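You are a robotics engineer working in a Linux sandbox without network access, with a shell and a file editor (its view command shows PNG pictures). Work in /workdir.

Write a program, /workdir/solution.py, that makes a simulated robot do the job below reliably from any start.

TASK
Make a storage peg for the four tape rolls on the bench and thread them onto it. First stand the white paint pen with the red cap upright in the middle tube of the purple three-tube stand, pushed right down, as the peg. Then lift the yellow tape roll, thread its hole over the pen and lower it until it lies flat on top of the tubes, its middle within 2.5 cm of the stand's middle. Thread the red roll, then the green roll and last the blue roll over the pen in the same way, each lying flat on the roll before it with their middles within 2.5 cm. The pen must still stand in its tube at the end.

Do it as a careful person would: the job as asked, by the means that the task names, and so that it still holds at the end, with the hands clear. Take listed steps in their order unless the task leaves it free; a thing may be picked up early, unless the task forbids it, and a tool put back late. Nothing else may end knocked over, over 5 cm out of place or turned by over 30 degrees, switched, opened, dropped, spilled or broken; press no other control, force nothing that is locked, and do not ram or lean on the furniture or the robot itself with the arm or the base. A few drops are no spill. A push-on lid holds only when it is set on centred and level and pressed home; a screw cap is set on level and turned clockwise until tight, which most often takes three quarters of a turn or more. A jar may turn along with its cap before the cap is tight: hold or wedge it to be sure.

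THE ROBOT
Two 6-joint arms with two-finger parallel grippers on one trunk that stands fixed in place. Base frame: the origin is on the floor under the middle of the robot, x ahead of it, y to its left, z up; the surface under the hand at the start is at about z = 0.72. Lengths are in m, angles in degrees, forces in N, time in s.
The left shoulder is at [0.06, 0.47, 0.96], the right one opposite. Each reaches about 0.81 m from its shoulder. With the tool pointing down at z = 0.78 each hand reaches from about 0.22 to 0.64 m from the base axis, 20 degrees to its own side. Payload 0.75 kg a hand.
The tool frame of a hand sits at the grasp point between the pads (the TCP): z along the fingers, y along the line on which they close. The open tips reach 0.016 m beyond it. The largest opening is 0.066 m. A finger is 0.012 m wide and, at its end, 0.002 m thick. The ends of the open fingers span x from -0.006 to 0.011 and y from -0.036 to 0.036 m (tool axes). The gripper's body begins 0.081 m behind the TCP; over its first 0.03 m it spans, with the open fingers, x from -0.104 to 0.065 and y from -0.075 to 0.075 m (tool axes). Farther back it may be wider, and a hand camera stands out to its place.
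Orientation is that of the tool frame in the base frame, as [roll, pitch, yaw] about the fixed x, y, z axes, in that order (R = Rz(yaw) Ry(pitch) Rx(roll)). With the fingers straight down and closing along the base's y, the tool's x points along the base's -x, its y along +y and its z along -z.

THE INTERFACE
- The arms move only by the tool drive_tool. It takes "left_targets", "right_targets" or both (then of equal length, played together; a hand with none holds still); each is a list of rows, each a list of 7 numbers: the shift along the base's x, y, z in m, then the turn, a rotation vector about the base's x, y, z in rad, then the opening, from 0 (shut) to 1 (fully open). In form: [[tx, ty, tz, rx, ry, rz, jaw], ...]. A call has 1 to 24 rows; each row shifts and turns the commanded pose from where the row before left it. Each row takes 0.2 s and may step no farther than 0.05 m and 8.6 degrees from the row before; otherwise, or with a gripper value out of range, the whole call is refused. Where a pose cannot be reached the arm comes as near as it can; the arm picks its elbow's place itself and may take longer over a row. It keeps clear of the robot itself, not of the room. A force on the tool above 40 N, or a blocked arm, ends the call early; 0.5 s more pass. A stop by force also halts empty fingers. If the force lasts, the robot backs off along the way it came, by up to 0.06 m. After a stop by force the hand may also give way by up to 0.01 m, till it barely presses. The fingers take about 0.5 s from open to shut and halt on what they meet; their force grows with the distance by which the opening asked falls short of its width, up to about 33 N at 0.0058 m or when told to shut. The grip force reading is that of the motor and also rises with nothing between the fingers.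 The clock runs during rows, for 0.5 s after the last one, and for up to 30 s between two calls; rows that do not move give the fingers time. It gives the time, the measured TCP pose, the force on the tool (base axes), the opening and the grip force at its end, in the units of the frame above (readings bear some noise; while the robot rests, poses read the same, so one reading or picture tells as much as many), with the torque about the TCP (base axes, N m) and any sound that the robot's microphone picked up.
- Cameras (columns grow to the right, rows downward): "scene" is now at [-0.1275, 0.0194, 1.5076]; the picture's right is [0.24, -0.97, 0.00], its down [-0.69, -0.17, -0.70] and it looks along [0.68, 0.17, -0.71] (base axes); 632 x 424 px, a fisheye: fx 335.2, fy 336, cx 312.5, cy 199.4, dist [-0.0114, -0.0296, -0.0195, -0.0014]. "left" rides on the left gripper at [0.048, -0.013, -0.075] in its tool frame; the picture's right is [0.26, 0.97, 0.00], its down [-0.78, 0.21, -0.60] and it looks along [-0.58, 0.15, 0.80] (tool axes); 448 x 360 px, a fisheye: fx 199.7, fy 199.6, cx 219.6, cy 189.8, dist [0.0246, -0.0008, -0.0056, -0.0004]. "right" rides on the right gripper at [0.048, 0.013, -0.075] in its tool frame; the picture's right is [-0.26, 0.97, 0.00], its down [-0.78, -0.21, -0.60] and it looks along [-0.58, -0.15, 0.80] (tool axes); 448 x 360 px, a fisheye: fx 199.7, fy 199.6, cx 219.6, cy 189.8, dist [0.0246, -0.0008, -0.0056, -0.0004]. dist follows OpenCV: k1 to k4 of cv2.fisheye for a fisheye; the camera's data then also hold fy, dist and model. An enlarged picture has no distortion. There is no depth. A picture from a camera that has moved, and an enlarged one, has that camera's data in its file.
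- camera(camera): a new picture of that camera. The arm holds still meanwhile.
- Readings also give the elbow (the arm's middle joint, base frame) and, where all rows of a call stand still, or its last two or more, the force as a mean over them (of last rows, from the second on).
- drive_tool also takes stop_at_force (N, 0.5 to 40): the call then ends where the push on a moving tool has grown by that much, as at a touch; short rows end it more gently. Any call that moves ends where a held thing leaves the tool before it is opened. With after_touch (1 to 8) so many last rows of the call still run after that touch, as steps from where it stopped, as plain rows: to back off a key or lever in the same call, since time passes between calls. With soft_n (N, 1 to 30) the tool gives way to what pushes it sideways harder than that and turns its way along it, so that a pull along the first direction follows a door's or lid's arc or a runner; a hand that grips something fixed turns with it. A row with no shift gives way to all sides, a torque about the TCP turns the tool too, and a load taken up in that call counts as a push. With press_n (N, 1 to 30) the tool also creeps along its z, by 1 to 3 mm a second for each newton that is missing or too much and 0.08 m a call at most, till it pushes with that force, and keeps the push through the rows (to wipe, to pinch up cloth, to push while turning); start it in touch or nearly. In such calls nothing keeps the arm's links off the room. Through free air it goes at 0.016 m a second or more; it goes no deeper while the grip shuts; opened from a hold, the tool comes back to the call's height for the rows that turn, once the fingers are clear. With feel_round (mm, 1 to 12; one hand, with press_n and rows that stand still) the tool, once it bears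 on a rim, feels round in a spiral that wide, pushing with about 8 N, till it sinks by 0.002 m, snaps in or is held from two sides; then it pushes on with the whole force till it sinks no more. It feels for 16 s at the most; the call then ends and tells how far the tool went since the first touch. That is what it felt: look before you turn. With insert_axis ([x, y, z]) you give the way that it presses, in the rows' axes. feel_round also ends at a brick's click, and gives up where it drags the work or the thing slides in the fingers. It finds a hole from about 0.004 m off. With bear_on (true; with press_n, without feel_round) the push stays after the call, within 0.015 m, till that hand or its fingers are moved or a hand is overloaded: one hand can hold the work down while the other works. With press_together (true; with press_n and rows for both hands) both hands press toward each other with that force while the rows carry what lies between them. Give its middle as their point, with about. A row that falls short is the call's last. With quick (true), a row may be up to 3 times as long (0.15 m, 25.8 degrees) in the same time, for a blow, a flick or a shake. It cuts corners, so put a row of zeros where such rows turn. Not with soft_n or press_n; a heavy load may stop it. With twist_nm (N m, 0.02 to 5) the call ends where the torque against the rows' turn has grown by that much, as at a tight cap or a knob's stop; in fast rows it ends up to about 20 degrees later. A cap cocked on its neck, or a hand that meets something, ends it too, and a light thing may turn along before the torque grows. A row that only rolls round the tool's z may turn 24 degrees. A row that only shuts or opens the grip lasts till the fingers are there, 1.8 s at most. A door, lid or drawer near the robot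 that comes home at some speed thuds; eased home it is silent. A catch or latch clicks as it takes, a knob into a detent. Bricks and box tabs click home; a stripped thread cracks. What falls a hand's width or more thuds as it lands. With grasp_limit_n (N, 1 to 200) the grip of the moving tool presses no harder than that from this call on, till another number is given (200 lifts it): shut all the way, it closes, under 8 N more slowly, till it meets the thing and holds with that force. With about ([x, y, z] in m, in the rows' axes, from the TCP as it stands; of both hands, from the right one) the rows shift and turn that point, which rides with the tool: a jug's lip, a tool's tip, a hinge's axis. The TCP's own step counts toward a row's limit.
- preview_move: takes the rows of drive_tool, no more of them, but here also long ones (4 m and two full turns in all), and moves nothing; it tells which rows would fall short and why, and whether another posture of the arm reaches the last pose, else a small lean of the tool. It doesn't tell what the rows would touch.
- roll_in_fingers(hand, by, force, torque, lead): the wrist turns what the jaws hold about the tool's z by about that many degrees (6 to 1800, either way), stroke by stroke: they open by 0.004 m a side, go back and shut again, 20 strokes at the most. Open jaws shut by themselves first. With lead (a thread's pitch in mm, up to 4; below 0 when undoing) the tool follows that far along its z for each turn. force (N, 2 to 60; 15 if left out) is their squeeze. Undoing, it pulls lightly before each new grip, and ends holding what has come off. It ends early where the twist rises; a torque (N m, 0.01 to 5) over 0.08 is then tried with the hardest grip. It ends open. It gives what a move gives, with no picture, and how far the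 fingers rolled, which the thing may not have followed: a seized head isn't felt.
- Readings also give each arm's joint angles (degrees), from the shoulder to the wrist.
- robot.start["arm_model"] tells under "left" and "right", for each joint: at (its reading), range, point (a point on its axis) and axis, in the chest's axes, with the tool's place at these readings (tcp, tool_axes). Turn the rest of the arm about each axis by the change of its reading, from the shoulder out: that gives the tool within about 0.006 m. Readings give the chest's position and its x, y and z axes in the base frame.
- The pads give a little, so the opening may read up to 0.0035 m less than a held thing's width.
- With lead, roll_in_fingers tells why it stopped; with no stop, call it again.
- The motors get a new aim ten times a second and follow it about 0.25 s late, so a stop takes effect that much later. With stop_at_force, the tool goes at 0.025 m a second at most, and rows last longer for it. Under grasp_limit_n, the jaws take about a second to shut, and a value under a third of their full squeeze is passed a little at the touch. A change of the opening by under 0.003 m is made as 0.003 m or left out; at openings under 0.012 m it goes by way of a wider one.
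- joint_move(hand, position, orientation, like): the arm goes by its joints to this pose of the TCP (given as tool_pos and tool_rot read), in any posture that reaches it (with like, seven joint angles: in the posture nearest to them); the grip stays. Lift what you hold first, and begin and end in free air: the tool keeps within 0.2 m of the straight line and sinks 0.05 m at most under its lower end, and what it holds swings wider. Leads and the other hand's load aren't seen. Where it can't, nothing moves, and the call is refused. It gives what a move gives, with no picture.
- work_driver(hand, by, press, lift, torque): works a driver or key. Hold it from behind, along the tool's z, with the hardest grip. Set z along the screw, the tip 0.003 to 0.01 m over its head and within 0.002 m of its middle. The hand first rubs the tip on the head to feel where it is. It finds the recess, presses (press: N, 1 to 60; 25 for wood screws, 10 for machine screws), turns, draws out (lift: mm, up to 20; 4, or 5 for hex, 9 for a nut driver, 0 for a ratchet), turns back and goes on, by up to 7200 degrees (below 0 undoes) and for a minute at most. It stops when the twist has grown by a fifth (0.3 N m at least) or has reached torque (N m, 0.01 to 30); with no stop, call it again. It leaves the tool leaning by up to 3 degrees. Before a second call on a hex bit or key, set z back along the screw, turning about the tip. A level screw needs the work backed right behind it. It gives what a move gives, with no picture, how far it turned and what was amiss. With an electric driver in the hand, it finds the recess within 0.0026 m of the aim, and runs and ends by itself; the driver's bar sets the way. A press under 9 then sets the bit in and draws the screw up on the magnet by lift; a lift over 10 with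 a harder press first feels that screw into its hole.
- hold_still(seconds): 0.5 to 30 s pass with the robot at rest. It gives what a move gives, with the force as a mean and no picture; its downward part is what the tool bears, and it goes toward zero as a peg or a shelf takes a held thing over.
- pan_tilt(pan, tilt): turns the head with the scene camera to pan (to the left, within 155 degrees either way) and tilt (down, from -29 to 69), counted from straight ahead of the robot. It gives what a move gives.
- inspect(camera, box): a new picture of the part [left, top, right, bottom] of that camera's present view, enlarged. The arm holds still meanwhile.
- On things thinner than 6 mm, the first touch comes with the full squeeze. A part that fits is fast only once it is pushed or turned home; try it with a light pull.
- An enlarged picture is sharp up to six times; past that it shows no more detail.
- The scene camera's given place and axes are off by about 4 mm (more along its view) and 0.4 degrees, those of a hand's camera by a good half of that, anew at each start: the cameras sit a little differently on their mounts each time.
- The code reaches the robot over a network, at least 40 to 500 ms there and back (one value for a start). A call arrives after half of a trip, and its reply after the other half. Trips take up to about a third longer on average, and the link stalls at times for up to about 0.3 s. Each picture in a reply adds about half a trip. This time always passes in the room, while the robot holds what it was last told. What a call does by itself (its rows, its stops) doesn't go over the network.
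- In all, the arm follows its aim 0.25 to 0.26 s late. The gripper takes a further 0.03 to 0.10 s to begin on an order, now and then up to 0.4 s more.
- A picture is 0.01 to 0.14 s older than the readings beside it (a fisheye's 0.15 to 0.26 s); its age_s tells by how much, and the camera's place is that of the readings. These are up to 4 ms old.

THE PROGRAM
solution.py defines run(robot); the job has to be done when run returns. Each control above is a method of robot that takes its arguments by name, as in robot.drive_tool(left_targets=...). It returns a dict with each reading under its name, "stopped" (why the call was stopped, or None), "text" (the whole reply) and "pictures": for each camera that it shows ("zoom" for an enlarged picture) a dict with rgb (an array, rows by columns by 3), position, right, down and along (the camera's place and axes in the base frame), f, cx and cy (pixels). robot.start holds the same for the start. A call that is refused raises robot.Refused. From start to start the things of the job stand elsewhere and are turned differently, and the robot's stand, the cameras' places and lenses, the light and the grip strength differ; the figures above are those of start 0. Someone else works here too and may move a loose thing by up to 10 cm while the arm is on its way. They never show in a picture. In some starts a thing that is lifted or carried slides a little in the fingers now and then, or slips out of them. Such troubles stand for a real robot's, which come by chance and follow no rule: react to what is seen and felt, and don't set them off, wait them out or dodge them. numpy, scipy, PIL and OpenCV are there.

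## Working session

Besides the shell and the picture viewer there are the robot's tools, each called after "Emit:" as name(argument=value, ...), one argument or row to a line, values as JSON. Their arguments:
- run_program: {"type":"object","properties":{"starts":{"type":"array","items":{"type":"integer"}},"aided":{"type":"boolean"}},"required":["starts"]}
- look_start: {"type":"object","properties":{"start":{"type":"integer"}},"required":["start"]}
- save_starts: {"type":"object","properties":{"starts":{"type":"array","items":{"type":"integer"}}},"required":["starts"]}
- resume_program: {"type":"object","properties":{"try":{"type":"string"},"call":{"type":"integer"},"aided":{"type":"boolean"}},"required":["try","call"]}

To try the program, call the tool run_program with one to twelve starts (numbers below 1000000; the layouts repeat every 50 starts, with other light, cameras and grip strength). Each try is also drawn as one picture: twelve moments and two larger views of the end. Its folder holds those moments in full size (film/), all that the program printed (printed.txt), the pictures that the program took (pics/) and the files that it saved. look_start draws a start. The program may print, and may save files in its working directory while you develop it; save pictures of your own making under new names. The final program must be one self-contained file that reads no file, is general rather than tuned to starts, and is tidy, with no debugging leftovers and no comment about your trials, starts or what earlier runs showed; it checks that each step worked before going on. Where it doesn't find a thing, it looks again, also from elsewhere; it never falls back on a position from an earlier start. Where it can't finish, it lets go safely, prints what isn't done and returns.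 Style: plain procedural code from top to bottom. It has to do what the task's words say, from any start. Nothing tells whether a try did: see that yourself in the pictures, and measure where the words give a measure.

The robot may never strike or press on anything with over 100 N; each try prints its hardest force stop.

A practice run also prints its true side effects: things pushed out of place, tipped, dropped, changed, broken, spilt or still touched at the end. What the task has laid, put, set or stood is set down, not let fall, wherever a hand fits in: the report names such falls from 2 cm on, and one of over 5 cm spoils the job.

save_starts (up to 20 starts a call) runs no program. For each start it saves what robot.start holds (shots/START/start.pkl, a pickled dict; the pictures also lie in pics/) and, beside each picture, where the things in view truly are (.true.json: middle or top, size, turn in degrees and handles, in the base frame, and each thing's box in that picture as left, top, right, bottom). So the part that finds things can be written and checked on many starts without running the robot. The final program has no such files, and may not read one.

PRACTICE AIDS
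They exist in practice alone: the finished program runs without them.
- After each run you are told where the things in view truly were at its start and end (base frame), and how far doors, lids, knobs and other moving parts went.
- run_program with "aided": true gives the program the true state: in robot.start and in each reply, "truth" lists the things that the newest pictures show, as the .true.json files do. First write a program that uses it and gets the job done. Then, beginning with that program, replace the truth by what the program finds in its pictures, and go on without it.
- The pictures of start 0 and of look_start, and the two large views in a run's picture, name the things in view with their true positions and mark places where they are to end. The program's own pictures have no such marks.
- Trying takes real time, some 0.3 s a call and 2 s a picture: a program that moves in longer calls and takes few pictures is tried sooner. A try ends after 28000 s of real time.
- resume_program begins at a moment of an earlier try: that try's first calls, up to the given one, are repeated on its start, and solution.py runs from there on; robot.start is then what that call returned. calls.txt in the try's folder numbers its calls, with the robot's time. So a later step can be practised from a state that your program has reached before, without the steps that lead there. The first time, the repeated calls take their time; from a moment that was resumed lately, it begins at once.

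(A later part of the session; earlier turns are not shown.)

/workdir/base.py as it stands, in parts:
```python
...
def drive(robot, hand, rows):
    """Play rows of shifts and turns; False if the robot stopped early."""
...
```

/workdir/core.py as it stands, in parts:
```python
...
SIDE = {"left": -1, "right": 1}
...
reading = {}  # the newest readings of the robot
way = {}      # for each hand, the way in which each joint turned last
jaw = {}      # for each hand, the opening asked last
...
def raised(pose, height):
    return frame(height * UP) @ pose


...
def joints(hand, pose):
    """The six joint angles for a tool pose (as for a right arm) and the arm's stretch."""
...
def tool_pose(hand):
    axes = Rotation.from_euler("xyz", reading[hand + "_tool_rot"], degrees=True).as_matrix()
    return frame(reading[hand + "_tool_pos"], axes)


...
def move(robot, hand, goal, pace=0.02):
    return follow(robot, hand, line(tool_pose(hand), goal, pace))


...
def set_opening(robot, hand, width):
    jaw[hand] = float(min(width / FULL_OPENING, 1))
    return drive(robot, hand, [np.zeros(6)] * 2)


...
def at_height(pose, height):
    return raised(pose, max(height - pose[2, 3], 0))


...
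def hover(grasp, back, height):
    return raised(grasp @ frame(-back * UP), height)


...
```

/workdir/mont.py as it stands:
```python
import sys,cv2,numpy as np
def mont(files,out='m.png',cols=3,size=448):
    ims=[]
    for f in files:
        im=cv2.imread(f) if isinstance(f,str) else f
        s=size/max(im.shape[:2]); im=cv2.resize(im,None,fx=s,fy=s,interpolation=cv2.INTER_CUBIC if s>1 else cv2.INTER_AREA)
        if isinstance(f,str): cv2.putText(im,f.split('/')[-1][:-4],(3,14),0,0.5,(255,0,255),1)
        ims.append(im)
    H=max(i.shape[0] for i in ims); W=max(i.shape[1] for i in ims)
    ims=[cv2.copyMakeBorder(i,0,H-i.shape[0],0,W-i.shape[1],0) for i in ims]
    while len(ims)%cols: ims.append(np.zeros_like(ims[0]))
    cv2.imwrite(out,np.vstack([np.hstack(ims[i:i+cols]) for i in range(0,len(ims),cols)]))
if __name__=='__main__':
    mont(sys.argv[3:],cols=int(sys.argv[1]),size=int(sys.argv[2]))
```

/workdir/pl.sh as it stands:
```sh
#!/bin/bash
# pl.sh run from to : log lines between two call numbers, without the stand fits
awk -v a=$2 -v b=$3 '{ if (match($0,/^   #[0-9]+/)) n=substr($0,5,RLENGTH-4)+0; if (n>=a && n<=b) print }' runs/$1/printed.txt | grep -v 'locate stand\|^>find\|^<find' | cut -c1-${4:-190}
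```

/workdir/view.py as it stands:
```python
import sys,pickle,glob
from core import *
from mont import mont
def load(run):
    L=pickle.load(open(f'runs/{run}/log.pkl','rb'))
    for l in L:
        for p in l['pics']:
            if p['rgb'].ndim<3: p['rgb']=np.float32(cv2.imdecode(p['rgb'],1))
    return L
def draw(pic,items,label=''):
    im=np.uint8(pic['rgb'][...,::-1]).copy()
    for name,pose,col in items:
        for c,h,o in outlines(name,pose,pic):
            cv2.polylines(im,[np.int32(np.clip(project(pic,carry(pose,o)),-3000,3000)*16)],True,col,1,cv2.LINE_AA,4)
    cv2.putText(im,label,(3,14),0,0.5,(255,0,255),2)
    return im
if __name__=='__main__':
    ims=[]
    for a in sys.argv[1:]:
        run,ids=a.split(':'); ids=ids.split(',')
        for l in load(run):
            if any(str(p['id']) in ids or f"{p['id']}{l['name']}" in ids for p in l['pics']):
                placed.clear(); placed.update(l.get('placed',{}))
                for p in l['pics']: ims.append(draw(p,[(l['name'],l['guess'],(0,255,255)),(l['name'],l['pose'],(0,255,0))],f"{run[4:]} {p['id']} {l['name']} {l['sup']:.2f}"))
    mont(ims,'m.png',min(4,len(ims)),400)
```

```bash
cd /workdir && ./pl.sh 015_start9 66 94 200; python3 - <<'E'
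from view import *
for run,lo,hi in (('015_start9',68,95),('015_start6',105,131),('015_start10',128,160)):
    print(run)
    for l in load(run):
        i=l['pics'][0]['id']
        if lo<=i<=hi and l['name']=='yellow':
            print(i,[(t['centre'],t['tilt']) for t in l['truth'] if t['name'] in('paint pen cap',) and abs(t['centre'][1])<0.5],[(t['centre'],t['tilt']) for t in l['truth'] if t['name']=='paint pen stand'], [(t['centre'],t['tilt']) for t in l['truth'] if t['name']=='tape roll' and t['centre'][2]>0.76])
E
```

```text
   #66 t105.1 l n5 p[0.439, 0.2951, 0.7377] q[10, 36, 0, 121, 86, 34, -139] F[-10.1, 2.1, 8.0] w0.0336 press
   #67 t107.1 l n5 p[0.4395, 0.2952, 0.7352] q[10, 36, 0, 120, 86, 34, -140] F[-10.7, 4.5, 11.3] w0.0342 press
   #68 t109.1 l n5 p[0.4396, 0.2951, 0.7353] q[9, 36, 0, 120, 86, 34, -140] F[-10.8, 5.7, 13.9] w0.0344 press
   #69 t110.3 l n1 p[0.4393, 0.2951, 0.7353] q[10, 36, 0, 120, 86, 34, -139] F[10.5, -1.4, -4.2] w0.0339
   #70 t111.4 l n1 p[0.4392, 0.2951, 0.7354] q[10, 36, 0, 120, 86, 34, -139] F[10.9, 0.3, -6.5] w0.0339
   #71 t112.6 l n1 p[0.4387, 0.2949, 0.7355] q[10, 36, 0, 120, 86, 34, -139] F[9.2, -1.7, -8.8] w0.0336
   #72 t113.8 l n1 p[0.438, 0.2952, 0.7356] q[10, 36, 0, 121, 86, 34, -138] F[10.4, -1.0, -9.4] w0.0336
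   #73 t115.4 l n2 p[0.4378, 0.2955, 0.7358] q[10, 36, 0, 121, 86, 33, -138] F[11.5, -0.8, -2.7] w0.0059
<pick_up True
>bring ['yellow', 'left'] call 73
   #74 t121.2 l n24 p[0.54, 0.1146, 0.9098] q[28, 34, 0, 77, 38, 44, -64] F[-17.4, 9.3, 0.7] w0.0059
>lower ['yellow', 'left'] call 74
   #75 t124.9 r n13 p[0.4744, -0.0124, 0.9488] q[41, 31, 0, 77, 35, 37, -50] F[-14.5, -12.8, 0.5] w0.0661
MEASURE [76, 77] yellow sup 0.83 off [  5.4   3.7 128.2] ax [0.3 3.1] dguess [ 5.   2.4 11.6] tilt 3 ERR [-1.6  1.7  0.2]
   #78 t131.1 l n18 p[0.5343, 0.1112, 0.7926] q[30, 45, 0, 81, 45, 32, -75] F[1.1, -0.3, 4.2] w0.0059
   #79 t132.4 l n1 p[0.5354, 0.1101, 0.7902] q[30, 46, 0, 81, 46, 32, -76] F[-16.2, 9.9, 6.1] w0.0059
MEASURE [80, 81] yellow sup 0.79 off [ 2.3 -0.3  6.3] ax [-0.1  0.3] dguess [ 2.6 -0.5 -0.9] tilt 0 ERR [ 0.3  0.7 -0.7]
   #82 t135.9 l n5 p[0.5374, 0.1083, 0.784] q[30, 47, 0, 80, 47, 31, -78] F[-14.7, 9.5, 9.8] w0.0059 press
   #83 t137.8 l n5 p[0.5379, 0.1081, 0.784] q[30, 47, 0, 80, 47, 31, -77] F[-15.3, 9.1, 7.5] w0.0059 press
   #84 t139.0 l n1 p[0.5378, 0.1084, 0.7839] q[30, 47, 0, 80, 46, 31, -76] F[-5.3, 3.7, -4.0] w0.0059
   #85 t140.1 l n1 p[0.5377, 0.1084, 0.7841] q[30, 47, 0, 80, 46, 31, -76] F[0.3, 0.5, -5.8] w0.0059
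   #86 t141.2 l n1 p[0.5376, 0.1085, 0.7842] q[30, 47, 0, 80, 46, 31, -76] F[1.5, -1.1, -7.3] w0.0059
   #87 t142.3 l n1 p[0.5374, 0.1086, 0.7844] q[30, 47, 0, 80, 46, 31, -76] F[3.0, -2.5, -8.3] w0.0059
MEASURE [88, 89] yellow sup 0.80 off [ 3.8 -1.9  0.4] ax [-0.3  0.3] dguess [-0.5 -0.1  0.2] tilt 0 ERR [-0.2  0.1 -0.6]
<lower True
   #90 t145.4 l n2 p[0.5376, 0.1073, 0.7858] q[30, 46, 0, 80, 46, 31, -76] F[7.2, -5.1, -7.0] w0.0168
   #91 t147.9 l n8 p[0.5325, 0.1151, 0.8379] q[30, 40, 0, 82, 40, 36, -70] F[16.9, -9.5, -8.0] w0.0168
<bring True
   #92 t152.2 l n16 p[0.3365, 0.4771, 0.9955] q[-4, -21, 0, 124, 3, 66, -20] F[12.6, -0.1, 2.5] w0.0168
>sits_well ['yellow', 'right'] call 92
MEASURE [93, 94] yellow sup 0.88 off [ 3.9 -2.3  0.1] ax [-0.4  0.4] dguess [ 3.9 -2.3  0.1] tilt 0 ERR [-0.1  0.7  0. ]
MEASURE [93, 94] cap sup 0.60 off [-10.2  -0.9  -0.9] ax [-1.2 -2.8] dguess [-12.8  -1.    0.2] TRUE [-13.  -8. 115.] tilt 9 ERR [ 0.3  1.4 -1.1]
<sits_well True
015_start9
76 [([0.504, 0.103, 0.843], 0)] [([0.501, 0.103, 0.744], 0)] [([0.508, 0.105, 0.906], 3)]
80 [([0.504, 0.103, 0.843], 0)] [([0.501, 0.103, 0.744], 0)] [([0.503, 0.102, 0.785], 0)]
88 [([0.504, 0.103, 0.843], 0)] [([0.501, 0.103, 0.744], 0)] [([0.505, 0.101, 0.779], 0)]
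93 [([0.488, 0.095, 0.843], 9)] [([0.501, 0.103, 0.744], 0)] [([0.505, 0.1, 0.778], 0)]
015_start6
111 [([0.405, -0.064, 0.843], 0)] [([0.403, -0.065, 0.744], 0)] [([0.409, -0.063, 0.909], 6)]
117 [([0.405, -0.064, 0.843], 0)] [([0.403, -0.065, 0.744], 0)] [([0.406, -0.065, 0.78], 3)]
125 [([0.405, -0.064, 0.843], 0)] [([0.403, -0.065, 0.744], 0)] [([0.41, -0.069, 0.782], 5)]
130 [([0.388, -0.071, 0.843], 10)] [([0.403, -0.065, 0.744], 0)] [([0.41, -0.069, 0.778], 0)]
015_start10
130 [([0.522, -0.036, 0.843], 0)] [([0.521, -0.036, 0.744], 0)] [([0.528, -0.04, 0.78], 3)]
134 [([0.522, -0.035, 0.843], 0)] [([0.521, -0.036, 0.744], 0)] [([0.522, -0.036, 0.788], 1)]
140 [([0.522, -0.038, 0.843], 1)] [([0.521, -0.036, 0.744], 0)] [([0.527, -0.042, 0.794], 2)]
144 [([0.522, -0.035, 0.843], 0)] [([0.521, -0.036, 0.744], 0)] [([0.521, -0.035, 0.787], 0)]
152 [([0.522, -0.036, 0.843], 0)] [([0.521, -0.036, 0.744], 0)] [([0.528, -0.04, 0.78], 3)]
157 [([0.514, -0.048, 0.843], 8)] [([0.521, -0.036, 0.744], 0)] [([0.528, -0.04, 0.778], 0)]
```

```bash
cd /workdir && sed -n 85,93p runs/015_start9/calls.txt | cut -c1-200; sed '/^def run(robot)/,$d' core.py > base.py
cat > exp6.py <<'E'
def run(robot):
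    reading.update(robot.start)
    hand='left'
    for h in SIDE: way[h], jaw[h] = np.zeros(6), 1.0
    jaw[hand]=0
    way[hand]=np.sign(joints(hand, raised(tool_pose(hand), 0.01))[0] - joints(hand, tool_pose(hand))[0])
    def look(tag,pics=True):
        r=robot.inspect(camera='right',box=[150,90,330,230])
        if pics: robot.inspect(camera='scene',box=[240,130,340,220])
        print(tag,reading[hand+'_tool_pos'],reading[hand+'_gripper_width'],[(t['centre'],t['tilt']) for t in r['truth'] if t['name'] in('paint pen cap',) and abs(t['centre'][1])<0.5],[(t['centre'],t['tilt']) for t in r['truth'] if t['name']=='tape roll' and t['centre'][2]>0.76])
    look('start')
    set_opening(robot,hand,0.0169); look('open')
    p=tool_pose(hand)
    for i in range(1,5):
        move(robot,hand,hover(p,0.015*i/4,0.045*i/4),0.008); look(f'up{i}',i%2==0)
    move(robot,hand,at_height(tool_pose(hand),0.92)); look('high')
    print('\n'.join(['.'*300]*6))
E
cat base.py exp6.py > solution.py
```

```text
85 140.1 s drive_tool
86 141.2 s drive_tool
87 142.3 s drive_tool
88 142.8 s inspect
89 143.4 s inspect
90 145.4 s drive_tool
91 147.9 s drive_tool
92 152.2 s drive_tool
93 152.7 s inspect
```

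Emit:
resume_program(
  try="015_start9",
  call=89,
  aided=true,
)

```text
start 9: the program ran to its end; ended at 160 s after 18 calls; force stops 0; side effects: none; picture: runs/016_start9/film.png
truly, at the start (base frame, m): paint pen middle [0.359, 0.08, 0.728], turned -90.0 degrees; paint pen stand middle well top [0.5, 0.103, 0.728], turned 90.0 degrees; tape roll middle [0.41, 0.285, 0.73], turned 177.0 degrees; assembly bench top [0.71, 0.05, 0.72], turned 0.0 degrees; tape roll middle [0.38, -0.028, 0.73], turned 96.0 degrees; tape roll middle [0.462, 0.427, 0.73], turned 158.0 degrees; masking tape middle [0.5, -0.15, 0.726], turned 0.0 degrees; paint pen cap middle [0.305, 0.08, 0.728], turned -90.0 degrees; paint pot cap middle [0.675, 0.325, 0.772], turned -92.0 degrees; paint pen stand middle [0.5, 0.103, 0.744], turned 90.0 degrees; printed mount middle [0.61, 0.215, 0.729], turned -88.0 degrees; paint pot middle [0.675, 0.325, 0.747], turned -92.0 degrees; printed vase middle [0.651, 0.471, 0.765], turned 20.0 degrees; paint pot cap middle [0.725, 0.295, 0.772], turned -88.0 degrees; printed mount middle [0.67, 0.22, 0.729], turned -95.0 degrees; ball bearing middle [0.605, -0.085, 0.723], turned -92.0 degrees
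truly, at the end (base frame, m): paint pen middle [0.496, 0.099, 0.79], turned 17.0 degrees; paint pen stand middle well top [0.501, 0.103, 0.728], turned 90.0 degrees; tape roll middle [0.505, 0.101, 0.778], turned 173.0 degrees; assembly bench top [0.71, 0.05, 0.72], turned 0.0 degrees; tape roll middle [0.38, -0.028, 0.73], turned 96.0 degrees; tape roll middle [0.462, 0.427, 0.73], turned 158.0 degrees; masking tape middle [0.5, -0.15, 0.726], turned 0.0 degrees; paint pen cap middle [0.488, 0.096, 0.843], turned 17.0 degrees; paint pen stand middle [0.501, 0.103, 0.744], turned 90.0 degrees; brass insert middle [0.605, 0.145, 0.726], turned -92.0 degrees; brass insert middle [0.64, 0.125, 0.726], turned -88.0 degrees; printed mount middle [0.61, 0.215, 0.729], turned -88.0 degrees; idler wheel middle [0.612, 0.0, 0.729], turned -88.0 degrees; brass insert middle [0.675, 0.14, 0.726], turned -95.0 degrees; insert press power switch middle [0.72, 0.172, 0.752], turned to -0.0 degrees (shut 0.0, open 24.0); printed mount middle [0.67, 0.22, 0.729], turned -95.0 degrees
truly, parts that move: insert press power switch turns from 0 (shut) to 24 (open) degrees: -0 at the start, -0 to -0 on the way, -0 at the end
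start [0.5377, 0.1086, 0.7844] 0.0059 [([0.504, 0.103, 0.843], 0)] [([0.505, 0.101, 0.779], 0)]
open [0.5378, 0.1072, 0.7861] 0.0168 [([0.488, 0.096, 0.843], 9)] [([0.505, 0.101, 0.778], 0)]
up1 [0.5375, 0.1075, 0.799] 0.0168 [([0.488, 0.096, 0.843], 9)] [([0.505, 0.101, 0.778], 0)]
up2 [0.5381, 0.1111, 0.8154] 0.0168 [([0.488, 0.096, 0.843], 9)] [([0.505, 0.101, 0.778], 0)]
up3 [0.5355, 0.1137, 0.8283] 0.0168 [([0.488, 0.096, 0.843], 9)] [([0.505, 0.101, 0.778], 0)]
up4 [0.5348, 0.1152, 0.8439] 0.0168 [([0.488, 0.096, 0.843], 9)] [([0.505, 0.101, 0.778], 0)]
high [0.5365, 0.1148, 0.9182] 0.0168 [([0.488, 0.096, 0.843], 9)] [([0.505, 0.101, 0.778], 0)]
............................................................................................................................................................................................................................................................................................................
............................................................................................................................................................................................................................................................................................................
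............................................................................................................................................................................................................................................................................................................
............................................................................................................................................................................................................................................................................................................
............................................................................................................................................................................................................................................................................................................
............................................................................................................................................................................................................................................................................................................
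```

```bash
cd /workdir && ls runs/016_start9/pics/*.png | tail -14; python3 mont.py 2 640 $(ls runs/016_start9/pics/*zoom*.png | head -4)
```

```text
runs/016_start9/pics/111_zoom.png
runs/016_start9/pics/112_zoom.png
runs/016_start9/pics/113_zoom.png
runs/016_start9/pics/115_zoom.png
runs/016_start9/pics/116_zoom.png
runs/016_start9/pics/119_zoom.png
runs/016_start9/pics/121_zoom.png
runs/016_start9/pics/122_zoom.png
runs/016_start9/pics/124_zoom.png
runs/016_start9/pics/127_zoom.png
runs/016_start9/pics/128_zoom.png
runs/016_start9/pics/130_zoom.png
runs/016_start9/pics/131_zoom.png
```

View /workdir/m.png

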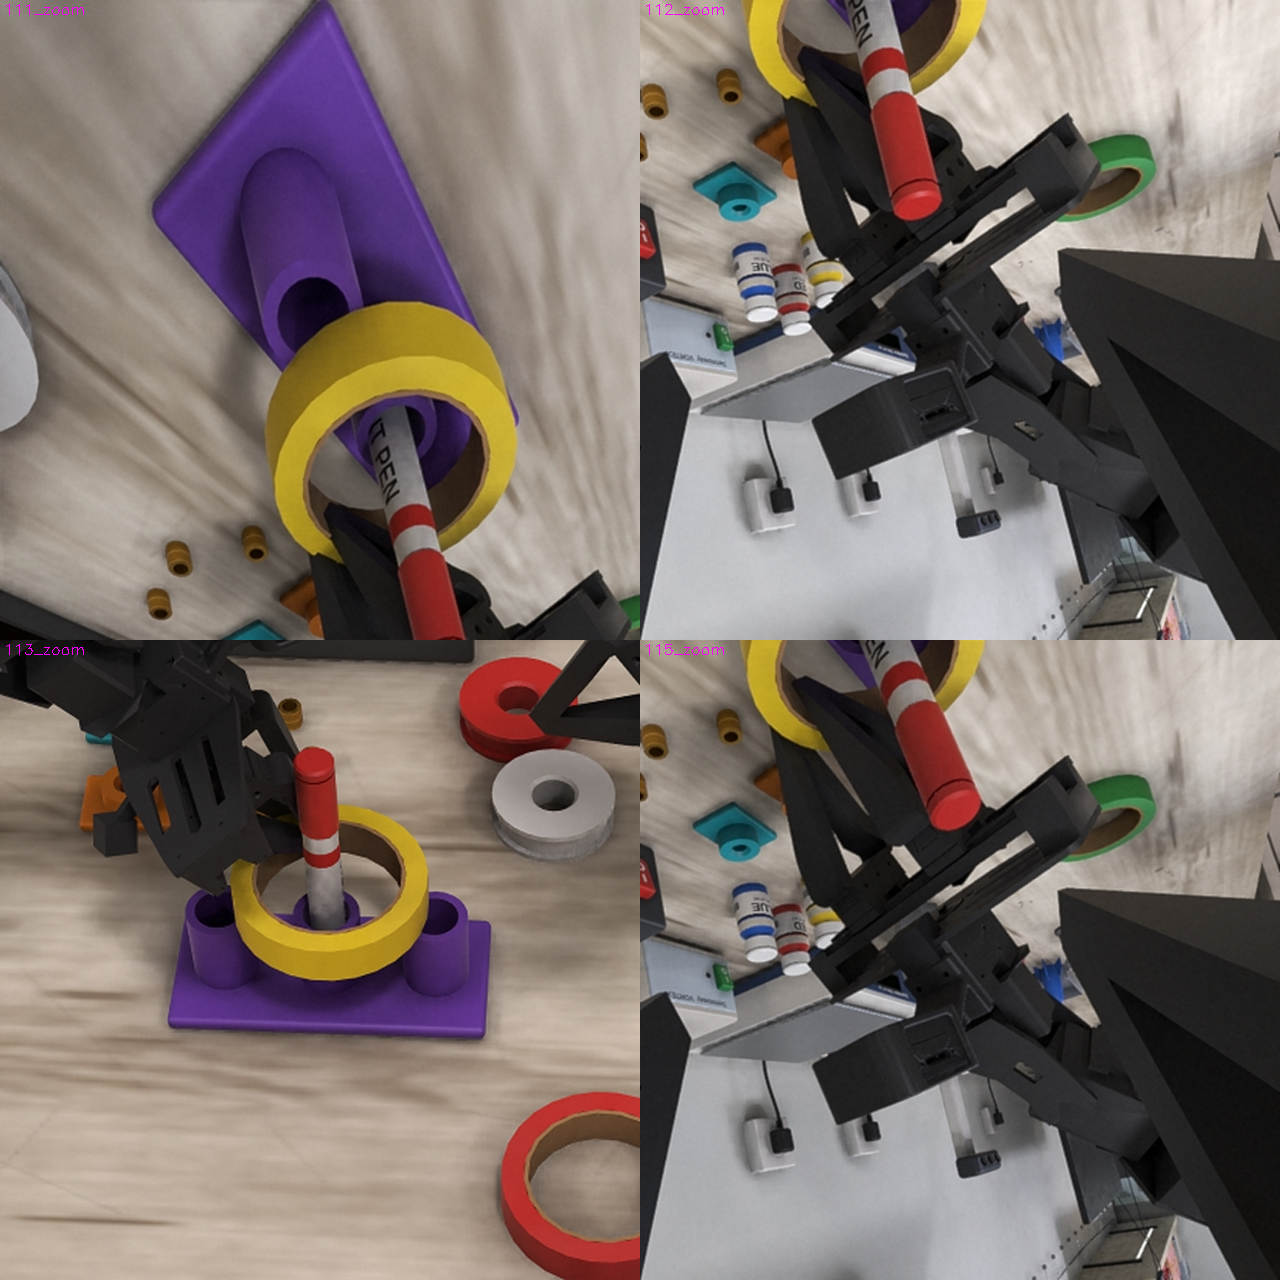

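```bash
cd /workdir && cat > exp6.py <<'E'
def run(robot):
    reading.update(robot.start)
    hand='left'
    for h in SIDE: way[h], jaw[h] = np.zeros(6), 1.0
    jaw[hand]=0
    way[hand]=np.sign(joints(hand, raised(tool_pose(hand), 0.01))[0] - joints(hand, tool_pose(hand))[0])
    def look(tag,pics=False):
        r=robot.inspect(camera='right',box=[170,70,290,170])
        print(tag,reading[hand+'_tool_pos'],reading[hand+'_gripper_width'],reading[hand+'_gripper_force'],[(t['centre'],t['tilt']) for t in r['truth'] if t['name'] in('paint pen cap',) and abs(t['centre'][1])<0.5],[(t['centre'],t['tilt']) for t in r['truth'] if t['name']=='tape roll' and t['centre'][2]>0.76])
    look('start')
    for w in (0.0125,0.016,0.0195,0.023,0.0265,0.03,0.0335):
        set_opening(robot,hand,w); look(f'open {w}')
    print('\n'.join(['.'*300]*6))
E
cat base.py exp6.py > solution.py; for r in 23 11 16 9 6 10; do awk '/>bring \[.yellow/{f=1} f&&/<lower True/{print p; print q; getline; print; exit} /MEASURE/{p=$0} /^   #/{q=$0}' runs/015_start$r/printed.txt | cut -c1-150; done
```

```text
MEASURE [91, 92] yellow sup 0.80 off [ 0.8 -0.9  0.1] ax [1.2 0.6] dguess [-0.3 -1.   1.8] tilt 1 ERR [-0.2  0.1  0.1]
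   #90 t107.3 l n1 p[0.561, 0.1276, 0.7893] q[26, 49, 0, 75, 48, 38, -79] F[3.5, -1.5, -8.0] w0.0072
   #93 t109.1 l n2 p[0.5605, 0.1272, 0.7899] q[26, 49, 0, 75, 48, 38, -79] F[2.8, -1.8, -6.4] w0.0181
MEASURE [91, 92] yellow sup 0.81 off [-2.7 -0.4  0.9] ax [0.8 0.7] dguess [-0.6 -0.4  0.6] tilt 1 ERR [ 0.3  0.6 -0.1]
   #90 t136.6 l n1 p[0.4999, 0.1023, 0.7924] q[29, 44, 0, 86, 60, 38, -96] F[2.5, -1.4, -7.2] w0.0108
   #93 t139.4 l n2 p[0.5, 0.1019, 0.7935] q[29, 44, 0, 86, 59, 38, -96] F[2.0, -1.4, -6.1] w0.0218
MEASURE [155, 156] yellow sup 0.76 off [-2.1  2.5  0.3] ax [ 0.8 -0.1] dguess [-0.1  0.   0.8] tilt 1 ERR [-0.1 -0.5  0.3]
   #154 t213.8 l n1 p[0.4458, -0.0291, 0.7854] q[46, 51, 0, 72, 44, 31, -67] F[11.8, -11.0, -8.8] w0.0099
   #157 t215.9 l n2 p[0.4456, -0.0288, 0.7856] q[46, 51, 0, 72, 43, 31, -67] F[8.3, -9.3, -7.6] w0.0207
MEASURE [88, 89] yellow sup 0.80 off [ 3.8 -1.9  0.4] ax [-0.3  0.3] dguess [-0.5 -0.1  0.2] tilt 0 ERR [-0.2  0.1 -0.6]
   #87 t142.3 l n1 p[0.5374, 0.1086, 0.7844] q[30, 47, 0, 80, 46, 31, -76] F[3.0, -2.5, -8.3] w0.0059
   #90 t145.4 l n2 p[0.5376, 0.1073, 0.7858] q[30, 46, 0, 80, 46, 31, -76] F[7.2, -5.1, -7.0] w0.0168
MEASURE [125, 126] yellow sup 0.73 off [ 6.6 -3.6  3.9] ax [-1.8  5.2] dguess [ 0.7 -0.   0.7] tilt 5 ERR [-0.4  0.4 -0.1]
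   #124 t167.2 l n1 p[0.4387, -0.061, 0.7854] q[52, 53, 0, 67, 21, 26, -41] F[8.0, -11.2, -8.8] w0.008
   #127 t169.2 l n2 p[0.4384, -0.0611, 0.7859] q[52, 53, 0, 67, 21, 26, -42] F[11.4, -15.3, -9.0] w0.0188
MEASURE [152, 153] yellow sup 0.76 off [ 6.5 -4.5  1.9] ax [-2.   2.1] dguess [-0.2 -0.1  0.1] tilt 3 ERR [-0.5 -0.5 -0.1]
   #151 t203.1 l n1 p[0.5496, -0.013, 0.7882] q[46, 60, 0, 52, -9, 31, 12] F[14.5, -13.6, -7.3] w0.0057
   #154 t205.3 l n2 p[0.5498, -0.0127, 0.7888] q[46, 60, 0, 52, -9, 31, 12] F[2.7, -2.8, -5.5] w0.0168
```

Emit:
resume_program(
  try="015_start9",
  call=89,
  aided=true,
)

```text
start 9: the program ran to its end; ended at 159 s after 15 calls; force stops 0; side effects: none; picture: runs/017_start9/film.png
truly, at the start (base frame, m): paint pen middle [0.359, 0.08, 0.728], turned -90.0 degrees; paint pen stand middle well top [0.5, 0.103, 0.728], turned 90.0 degrees; tape roll middle [0.41, 0.285, 0.73], turned 177.0 degrees; assembly bench top [0.71, 0.05, 0.72], turned 0.0 degrees; tape roll middle [0.38, -0.028, 0.73], turned 96.0 degrees; tape roll middle [0.462, 0.427, 0.73], turned 158.0 degrees; masking tape middle [0.5, -0.15, 0.726], turned 0.0 degrees; paint pen cap middle [0.305, 0.08, 0.728], turned -90.0 degrees; paint pot cap middle [0.675, 0.325, 0.772], turned -92.0 degrees; paint pen stand middle [0.5, 0.103, 0.744], turned 90.0 degrees; printed mount middle [0.61, 0.215, 0.729], turned -88.0 degrees; paint pot middle [0.675, 0.325, 0.747], turned -92.0 degrees; printed vase middle [0.651, 0.471, 0.765], turned 20.0 degrees; paint pot cap middle [0.725, 0.295, 0.772], turned -88.0 degrees; printed mount middle [0.67, 0.22, 0.729], turned -95.0 degrees; ball bearing middle [0.605, -0.085, 0.723], turned -92.0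 degrees
truly, at the end (base frame, m): paint pen middle [0.495, 0.099, 0.79], turned 20.0 degrees; paint pen stand middle well top [0.501, 0.103, 0.728], turned 90.0 degrees; tape roll middle [0.505, 0.101, 0.778], turned 173.0 degrees; assembly bench top [0.71, 0.05, 0.72], turned 0.0 degrees; tape roll middle [0.38, -0.028, 0.73], turned 96.0 degrees; tape roll middle [0.462, 0.427, 0.73], turned 158.0 degrees; masking tape middle [0.5, -0.15, 0.726], turned 0.0 degrees; paint pen stand middle [0.501, 0.103, 0.744], turned 90.0 degrees; paint pen cap middle [0.487, 0.095, 0.843], turned 20.0 degrees; brass insert middle [0.605, 0.145, 0.726], turned -92.0 degrees; brass insert middle [0.64, 0.125, 0.726], turned -88.0 degrees; printed mount middle [0.61, 0.215, 0.729], turned -88.0 degrees; idler wheel middle [0.612, 0.0, 0.729], turned -88.0 degrees; brass insert middle [0.675, 0.14, 0.726], turned -95.0 degrees; idler wheel middle [0.68, 0.02, 0.729], turned -95.0 degrees; printed mount middle [0.67, 0.22, 0.729], turned -95.0 degrees
9 0.1 [([0.487, 0.095, 0.843], 10)] [([0.505, 0.101, 0.778], 0)]
open 0.016 [0.5378, 0.107, 0.7866] 0.016 0.1 [([0.487, 0.095, 0.843], 10)] [([0.505, 0.101, 0.778], 0)]
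open 0.0195 [0.5379, 0.1069, 0.7871] 0.0199 0.2 [([0.487, 0.095, 0.843], 10)] [([0.505, 0.101, 0.778], 0)]
open 0.023 [0.5379, 0.107, 0.7876] 0.023 0.0 [([0.487, 0.095, 0.843], 10)] [([0.505, 0.101, 0.778], 0)]
open 0.0265 [0.5379, 0.107, 0.788] 0.0269 0.1 [([0.487, 0.095, 0.843], 10)] [([0.505, 0.101, 0.778], 0)]
open 0.03 [0.5379, 0.1069, 0.7886] 0.03 0.1 [([0.487, 0.095, 0.843], 10)] [([0.505, 0.101, 0.778], 0)]
open 0.0335 [0.5381, 0.1084, 0.788] 0.0339 0.0 [([0.487, 0.095, 0.843], 10)] [([0.505, 0.101, 0.778], 0)]
............................................................................................................................................................................................................................................................................................................
............................................................................................................................................................................................................................................................................................................
............................................................................................................................................................................................................................................................................................................
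............................................................................................................................................................................................................................................................................................................
............................................................................................................................................................................................................................................................................................................
............................................................................................................................................................................................................................................................................................................
```

```bash
cd /workdir && head -3 runs/017_start9/printed.txt; python3 - <<'E'
s=open('exp6.py').read()
a=s.index("    for w in"); b=s.index("    print('\\n'.join")
s=s[:a]+'''    for lim in (15,6,2):
        drive(robot,hand,[np.zeros(6)]*3,grasp_limit_n=lim); look(f'limit {lim}')
    for w in (0.0155,0.019,0.0225,0.026,0.03):
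        set_opening(robot,hand,w); look(f'open {w}')
'''+s[b:]
s=s.replace("'.'*300","'.'*30")
open('exp6.py','w').write(s)
E
cat base.py exp6.py > solution.py
```

```text
start [0.5377, 0.1084, 0.7846] 0.0059 33.0 [([0.504, 0.103, 0.843], 0)] [([0.505, 0.101, 0.779], 0)]
open 0.0125 [0.5377, 0.1072, 0.786] 0.0129 0.1 [([0.487, 0.095, 0.843], 10)] [([0.505, 0.101, 0.778], 0)]
open 0.016 [0.5378, 0.107, 0.7866] 0.016 0.1 [([0.487, 0.095, 0.843], 10)] [([0.505, 0.101, 0.778], 0)]
```

Emit:
resume_program(
  try="015_start9",
  call=89,
  aided=true,
)

```text
start 9: the program ran to its end; ended at 161 s after 17 calls; force stops 0; side effects: none; picture: runs/018_start9/film.png
truly, at the start (base frame, m): paint pen middle [0.359, 0.08, 0.728], turned -90.0 degrees; paint pen stand middle well top [0.5, 0.103, 0.728], turned 90.0 degrees; tape roll middle [0.41, 0.285, 0.73], turned 177.0 degrees; assembly bench top [0.71, 0.05, 0.72], turned 0.0 degrees; tape roll middle [0.38, -0.028, 0.73], turned 96.0 degrees; tape roll middle [0.462, 0.427, 0.73], turned 158.0 degrees; masking tape middle [0.5, -0.15, 0.726], turned 0.0 degrees; paint pen cap middle [0.305, 0.08, 0.728], turned -90.0 degrees; paint pot cap middle [0.675, 0.325, 0.772], turned -92.0 degrees; paint pen stand middle [0.5, 0.103, 0.744], turned 90.0 degrees; printed mount middle [0.61, 0.215, 0.729], turned -88.0 degrees; paint pot middle [0.675, 0.325, 0.747], turned -92.0 degrees; printed vase middle [0.651, 0.471, 0.765], turned 20.0 degrees; paint pot cap middle [0.725, 0.295, 0.772], turned -88.0 degrees; printed mount middle [0.67, 0.22, 0.729], turned -95.0 degrees; ball bearing middle [0.605, -0.085, 0.723], turned -92.0 degrees
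truly, at the end (base frame, m): paint pen middle [0.496, 0.099, 0.79], turned 17.0 degrees; paint pen stand middle well top [0.501, 0.103, 0.728], turned 90.0 degrees; tape roll middle [0.505, 0.099, 0.778], turned 173.0 degrees; assembly bench top [0.71, 0.05, 0.72], turned 0.0 degrees; tape roll middle [0.38, -0.028, 0.73], turned 96.0 degrees; tape roll middle [0.462, 0.427, 0.73], turned 158.0 degrees; masking tape middle [0.5, -0.15, 0.726], turned 0.0 degrees; paint pen stand middle [0.501, 0.103, 0.744], turned 90.0 degrees; paint pen cap middle [0.488, 0.096, 0.843], turned 17.0 degrees; brass insert middle [0.605, 0.145, 0.726], turned -92.0 degrees; brass insert middle [0.64, 0.125, 0.726], turned -88.0 degrees; printed mount middle [0.61, 0.215, 0.729], turned -88.0 degrees; idler wheel middle [0.612, 0.0, 0.729], turned -88.0 degrees; brass insert middle [0.675, 0.14, 0.726], turned -95.0 degrees; idler wheel middle [0.68, 0.02, 0.729], turned -95.0 degrees; printed mount middle [0.67, 0.22, 0.729], turned -95.0 degrees
start [0.5377, 0.1084, 0.7846] 0.0059 33.0 [([0.504, 0.103, 0.843], 0)] [([0.505, 0.101, 0.779], 0)]
limit 15 [0.5377, 0.1073, 0.786] 0.0062 17.6 [([0.504, 0.103, 0.843], 0)] [([0.505, 0.099, 0.78], 0)]
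limit 6 [0.5377, 0.1072, 0.7865] 0.0064 7.7 [([0.504, 0.103, 0.843], 0)] [([0.505, 0.099, 0.78], 1)]
limit 2 [0.5377, 0.1071, 0.787] 0.0067 3.9 [([0.504, 0.103, 0.843], 0)] [([0.505, 0.099, 0.78], 2)]
open 0.0155 [0.5377, 0.1071, 0.7874] 0.0157 0.0 [([0.488, 0.096, 0.843], 9)] [([0.505, 0.099, 0.778], 0)]
open 0.019 [0.538, 0.1068, 0.7878] 0.0185 0.1 [([0.488, 0.096, 0.843], 9)] [([0.505, 0.099, 0.778], 0)]
open 0.0225 [0.5381, 0.1068, 0.7885] 0.0227 0.0 [([0.488, 0.096, 0.843], 9)] [([0.505, 0.099, 0.778], 0)]
open 0.026 [0.5381, 0.1082, 0.7881] 0.0255 0.0 [([0.488, 0.096, 0.843], 9)] [([0.505, 0.099, 0.778], 0)]
open 0.03 [0.5378, 0.1078, 0.7886] 0.0297 0.0 [([0.488, 0.096, 0.843], 9)] [([0.505, 0.099, 0.778], 0)]
..............................
..............................
..............................
..............................
..............................
..............................
```

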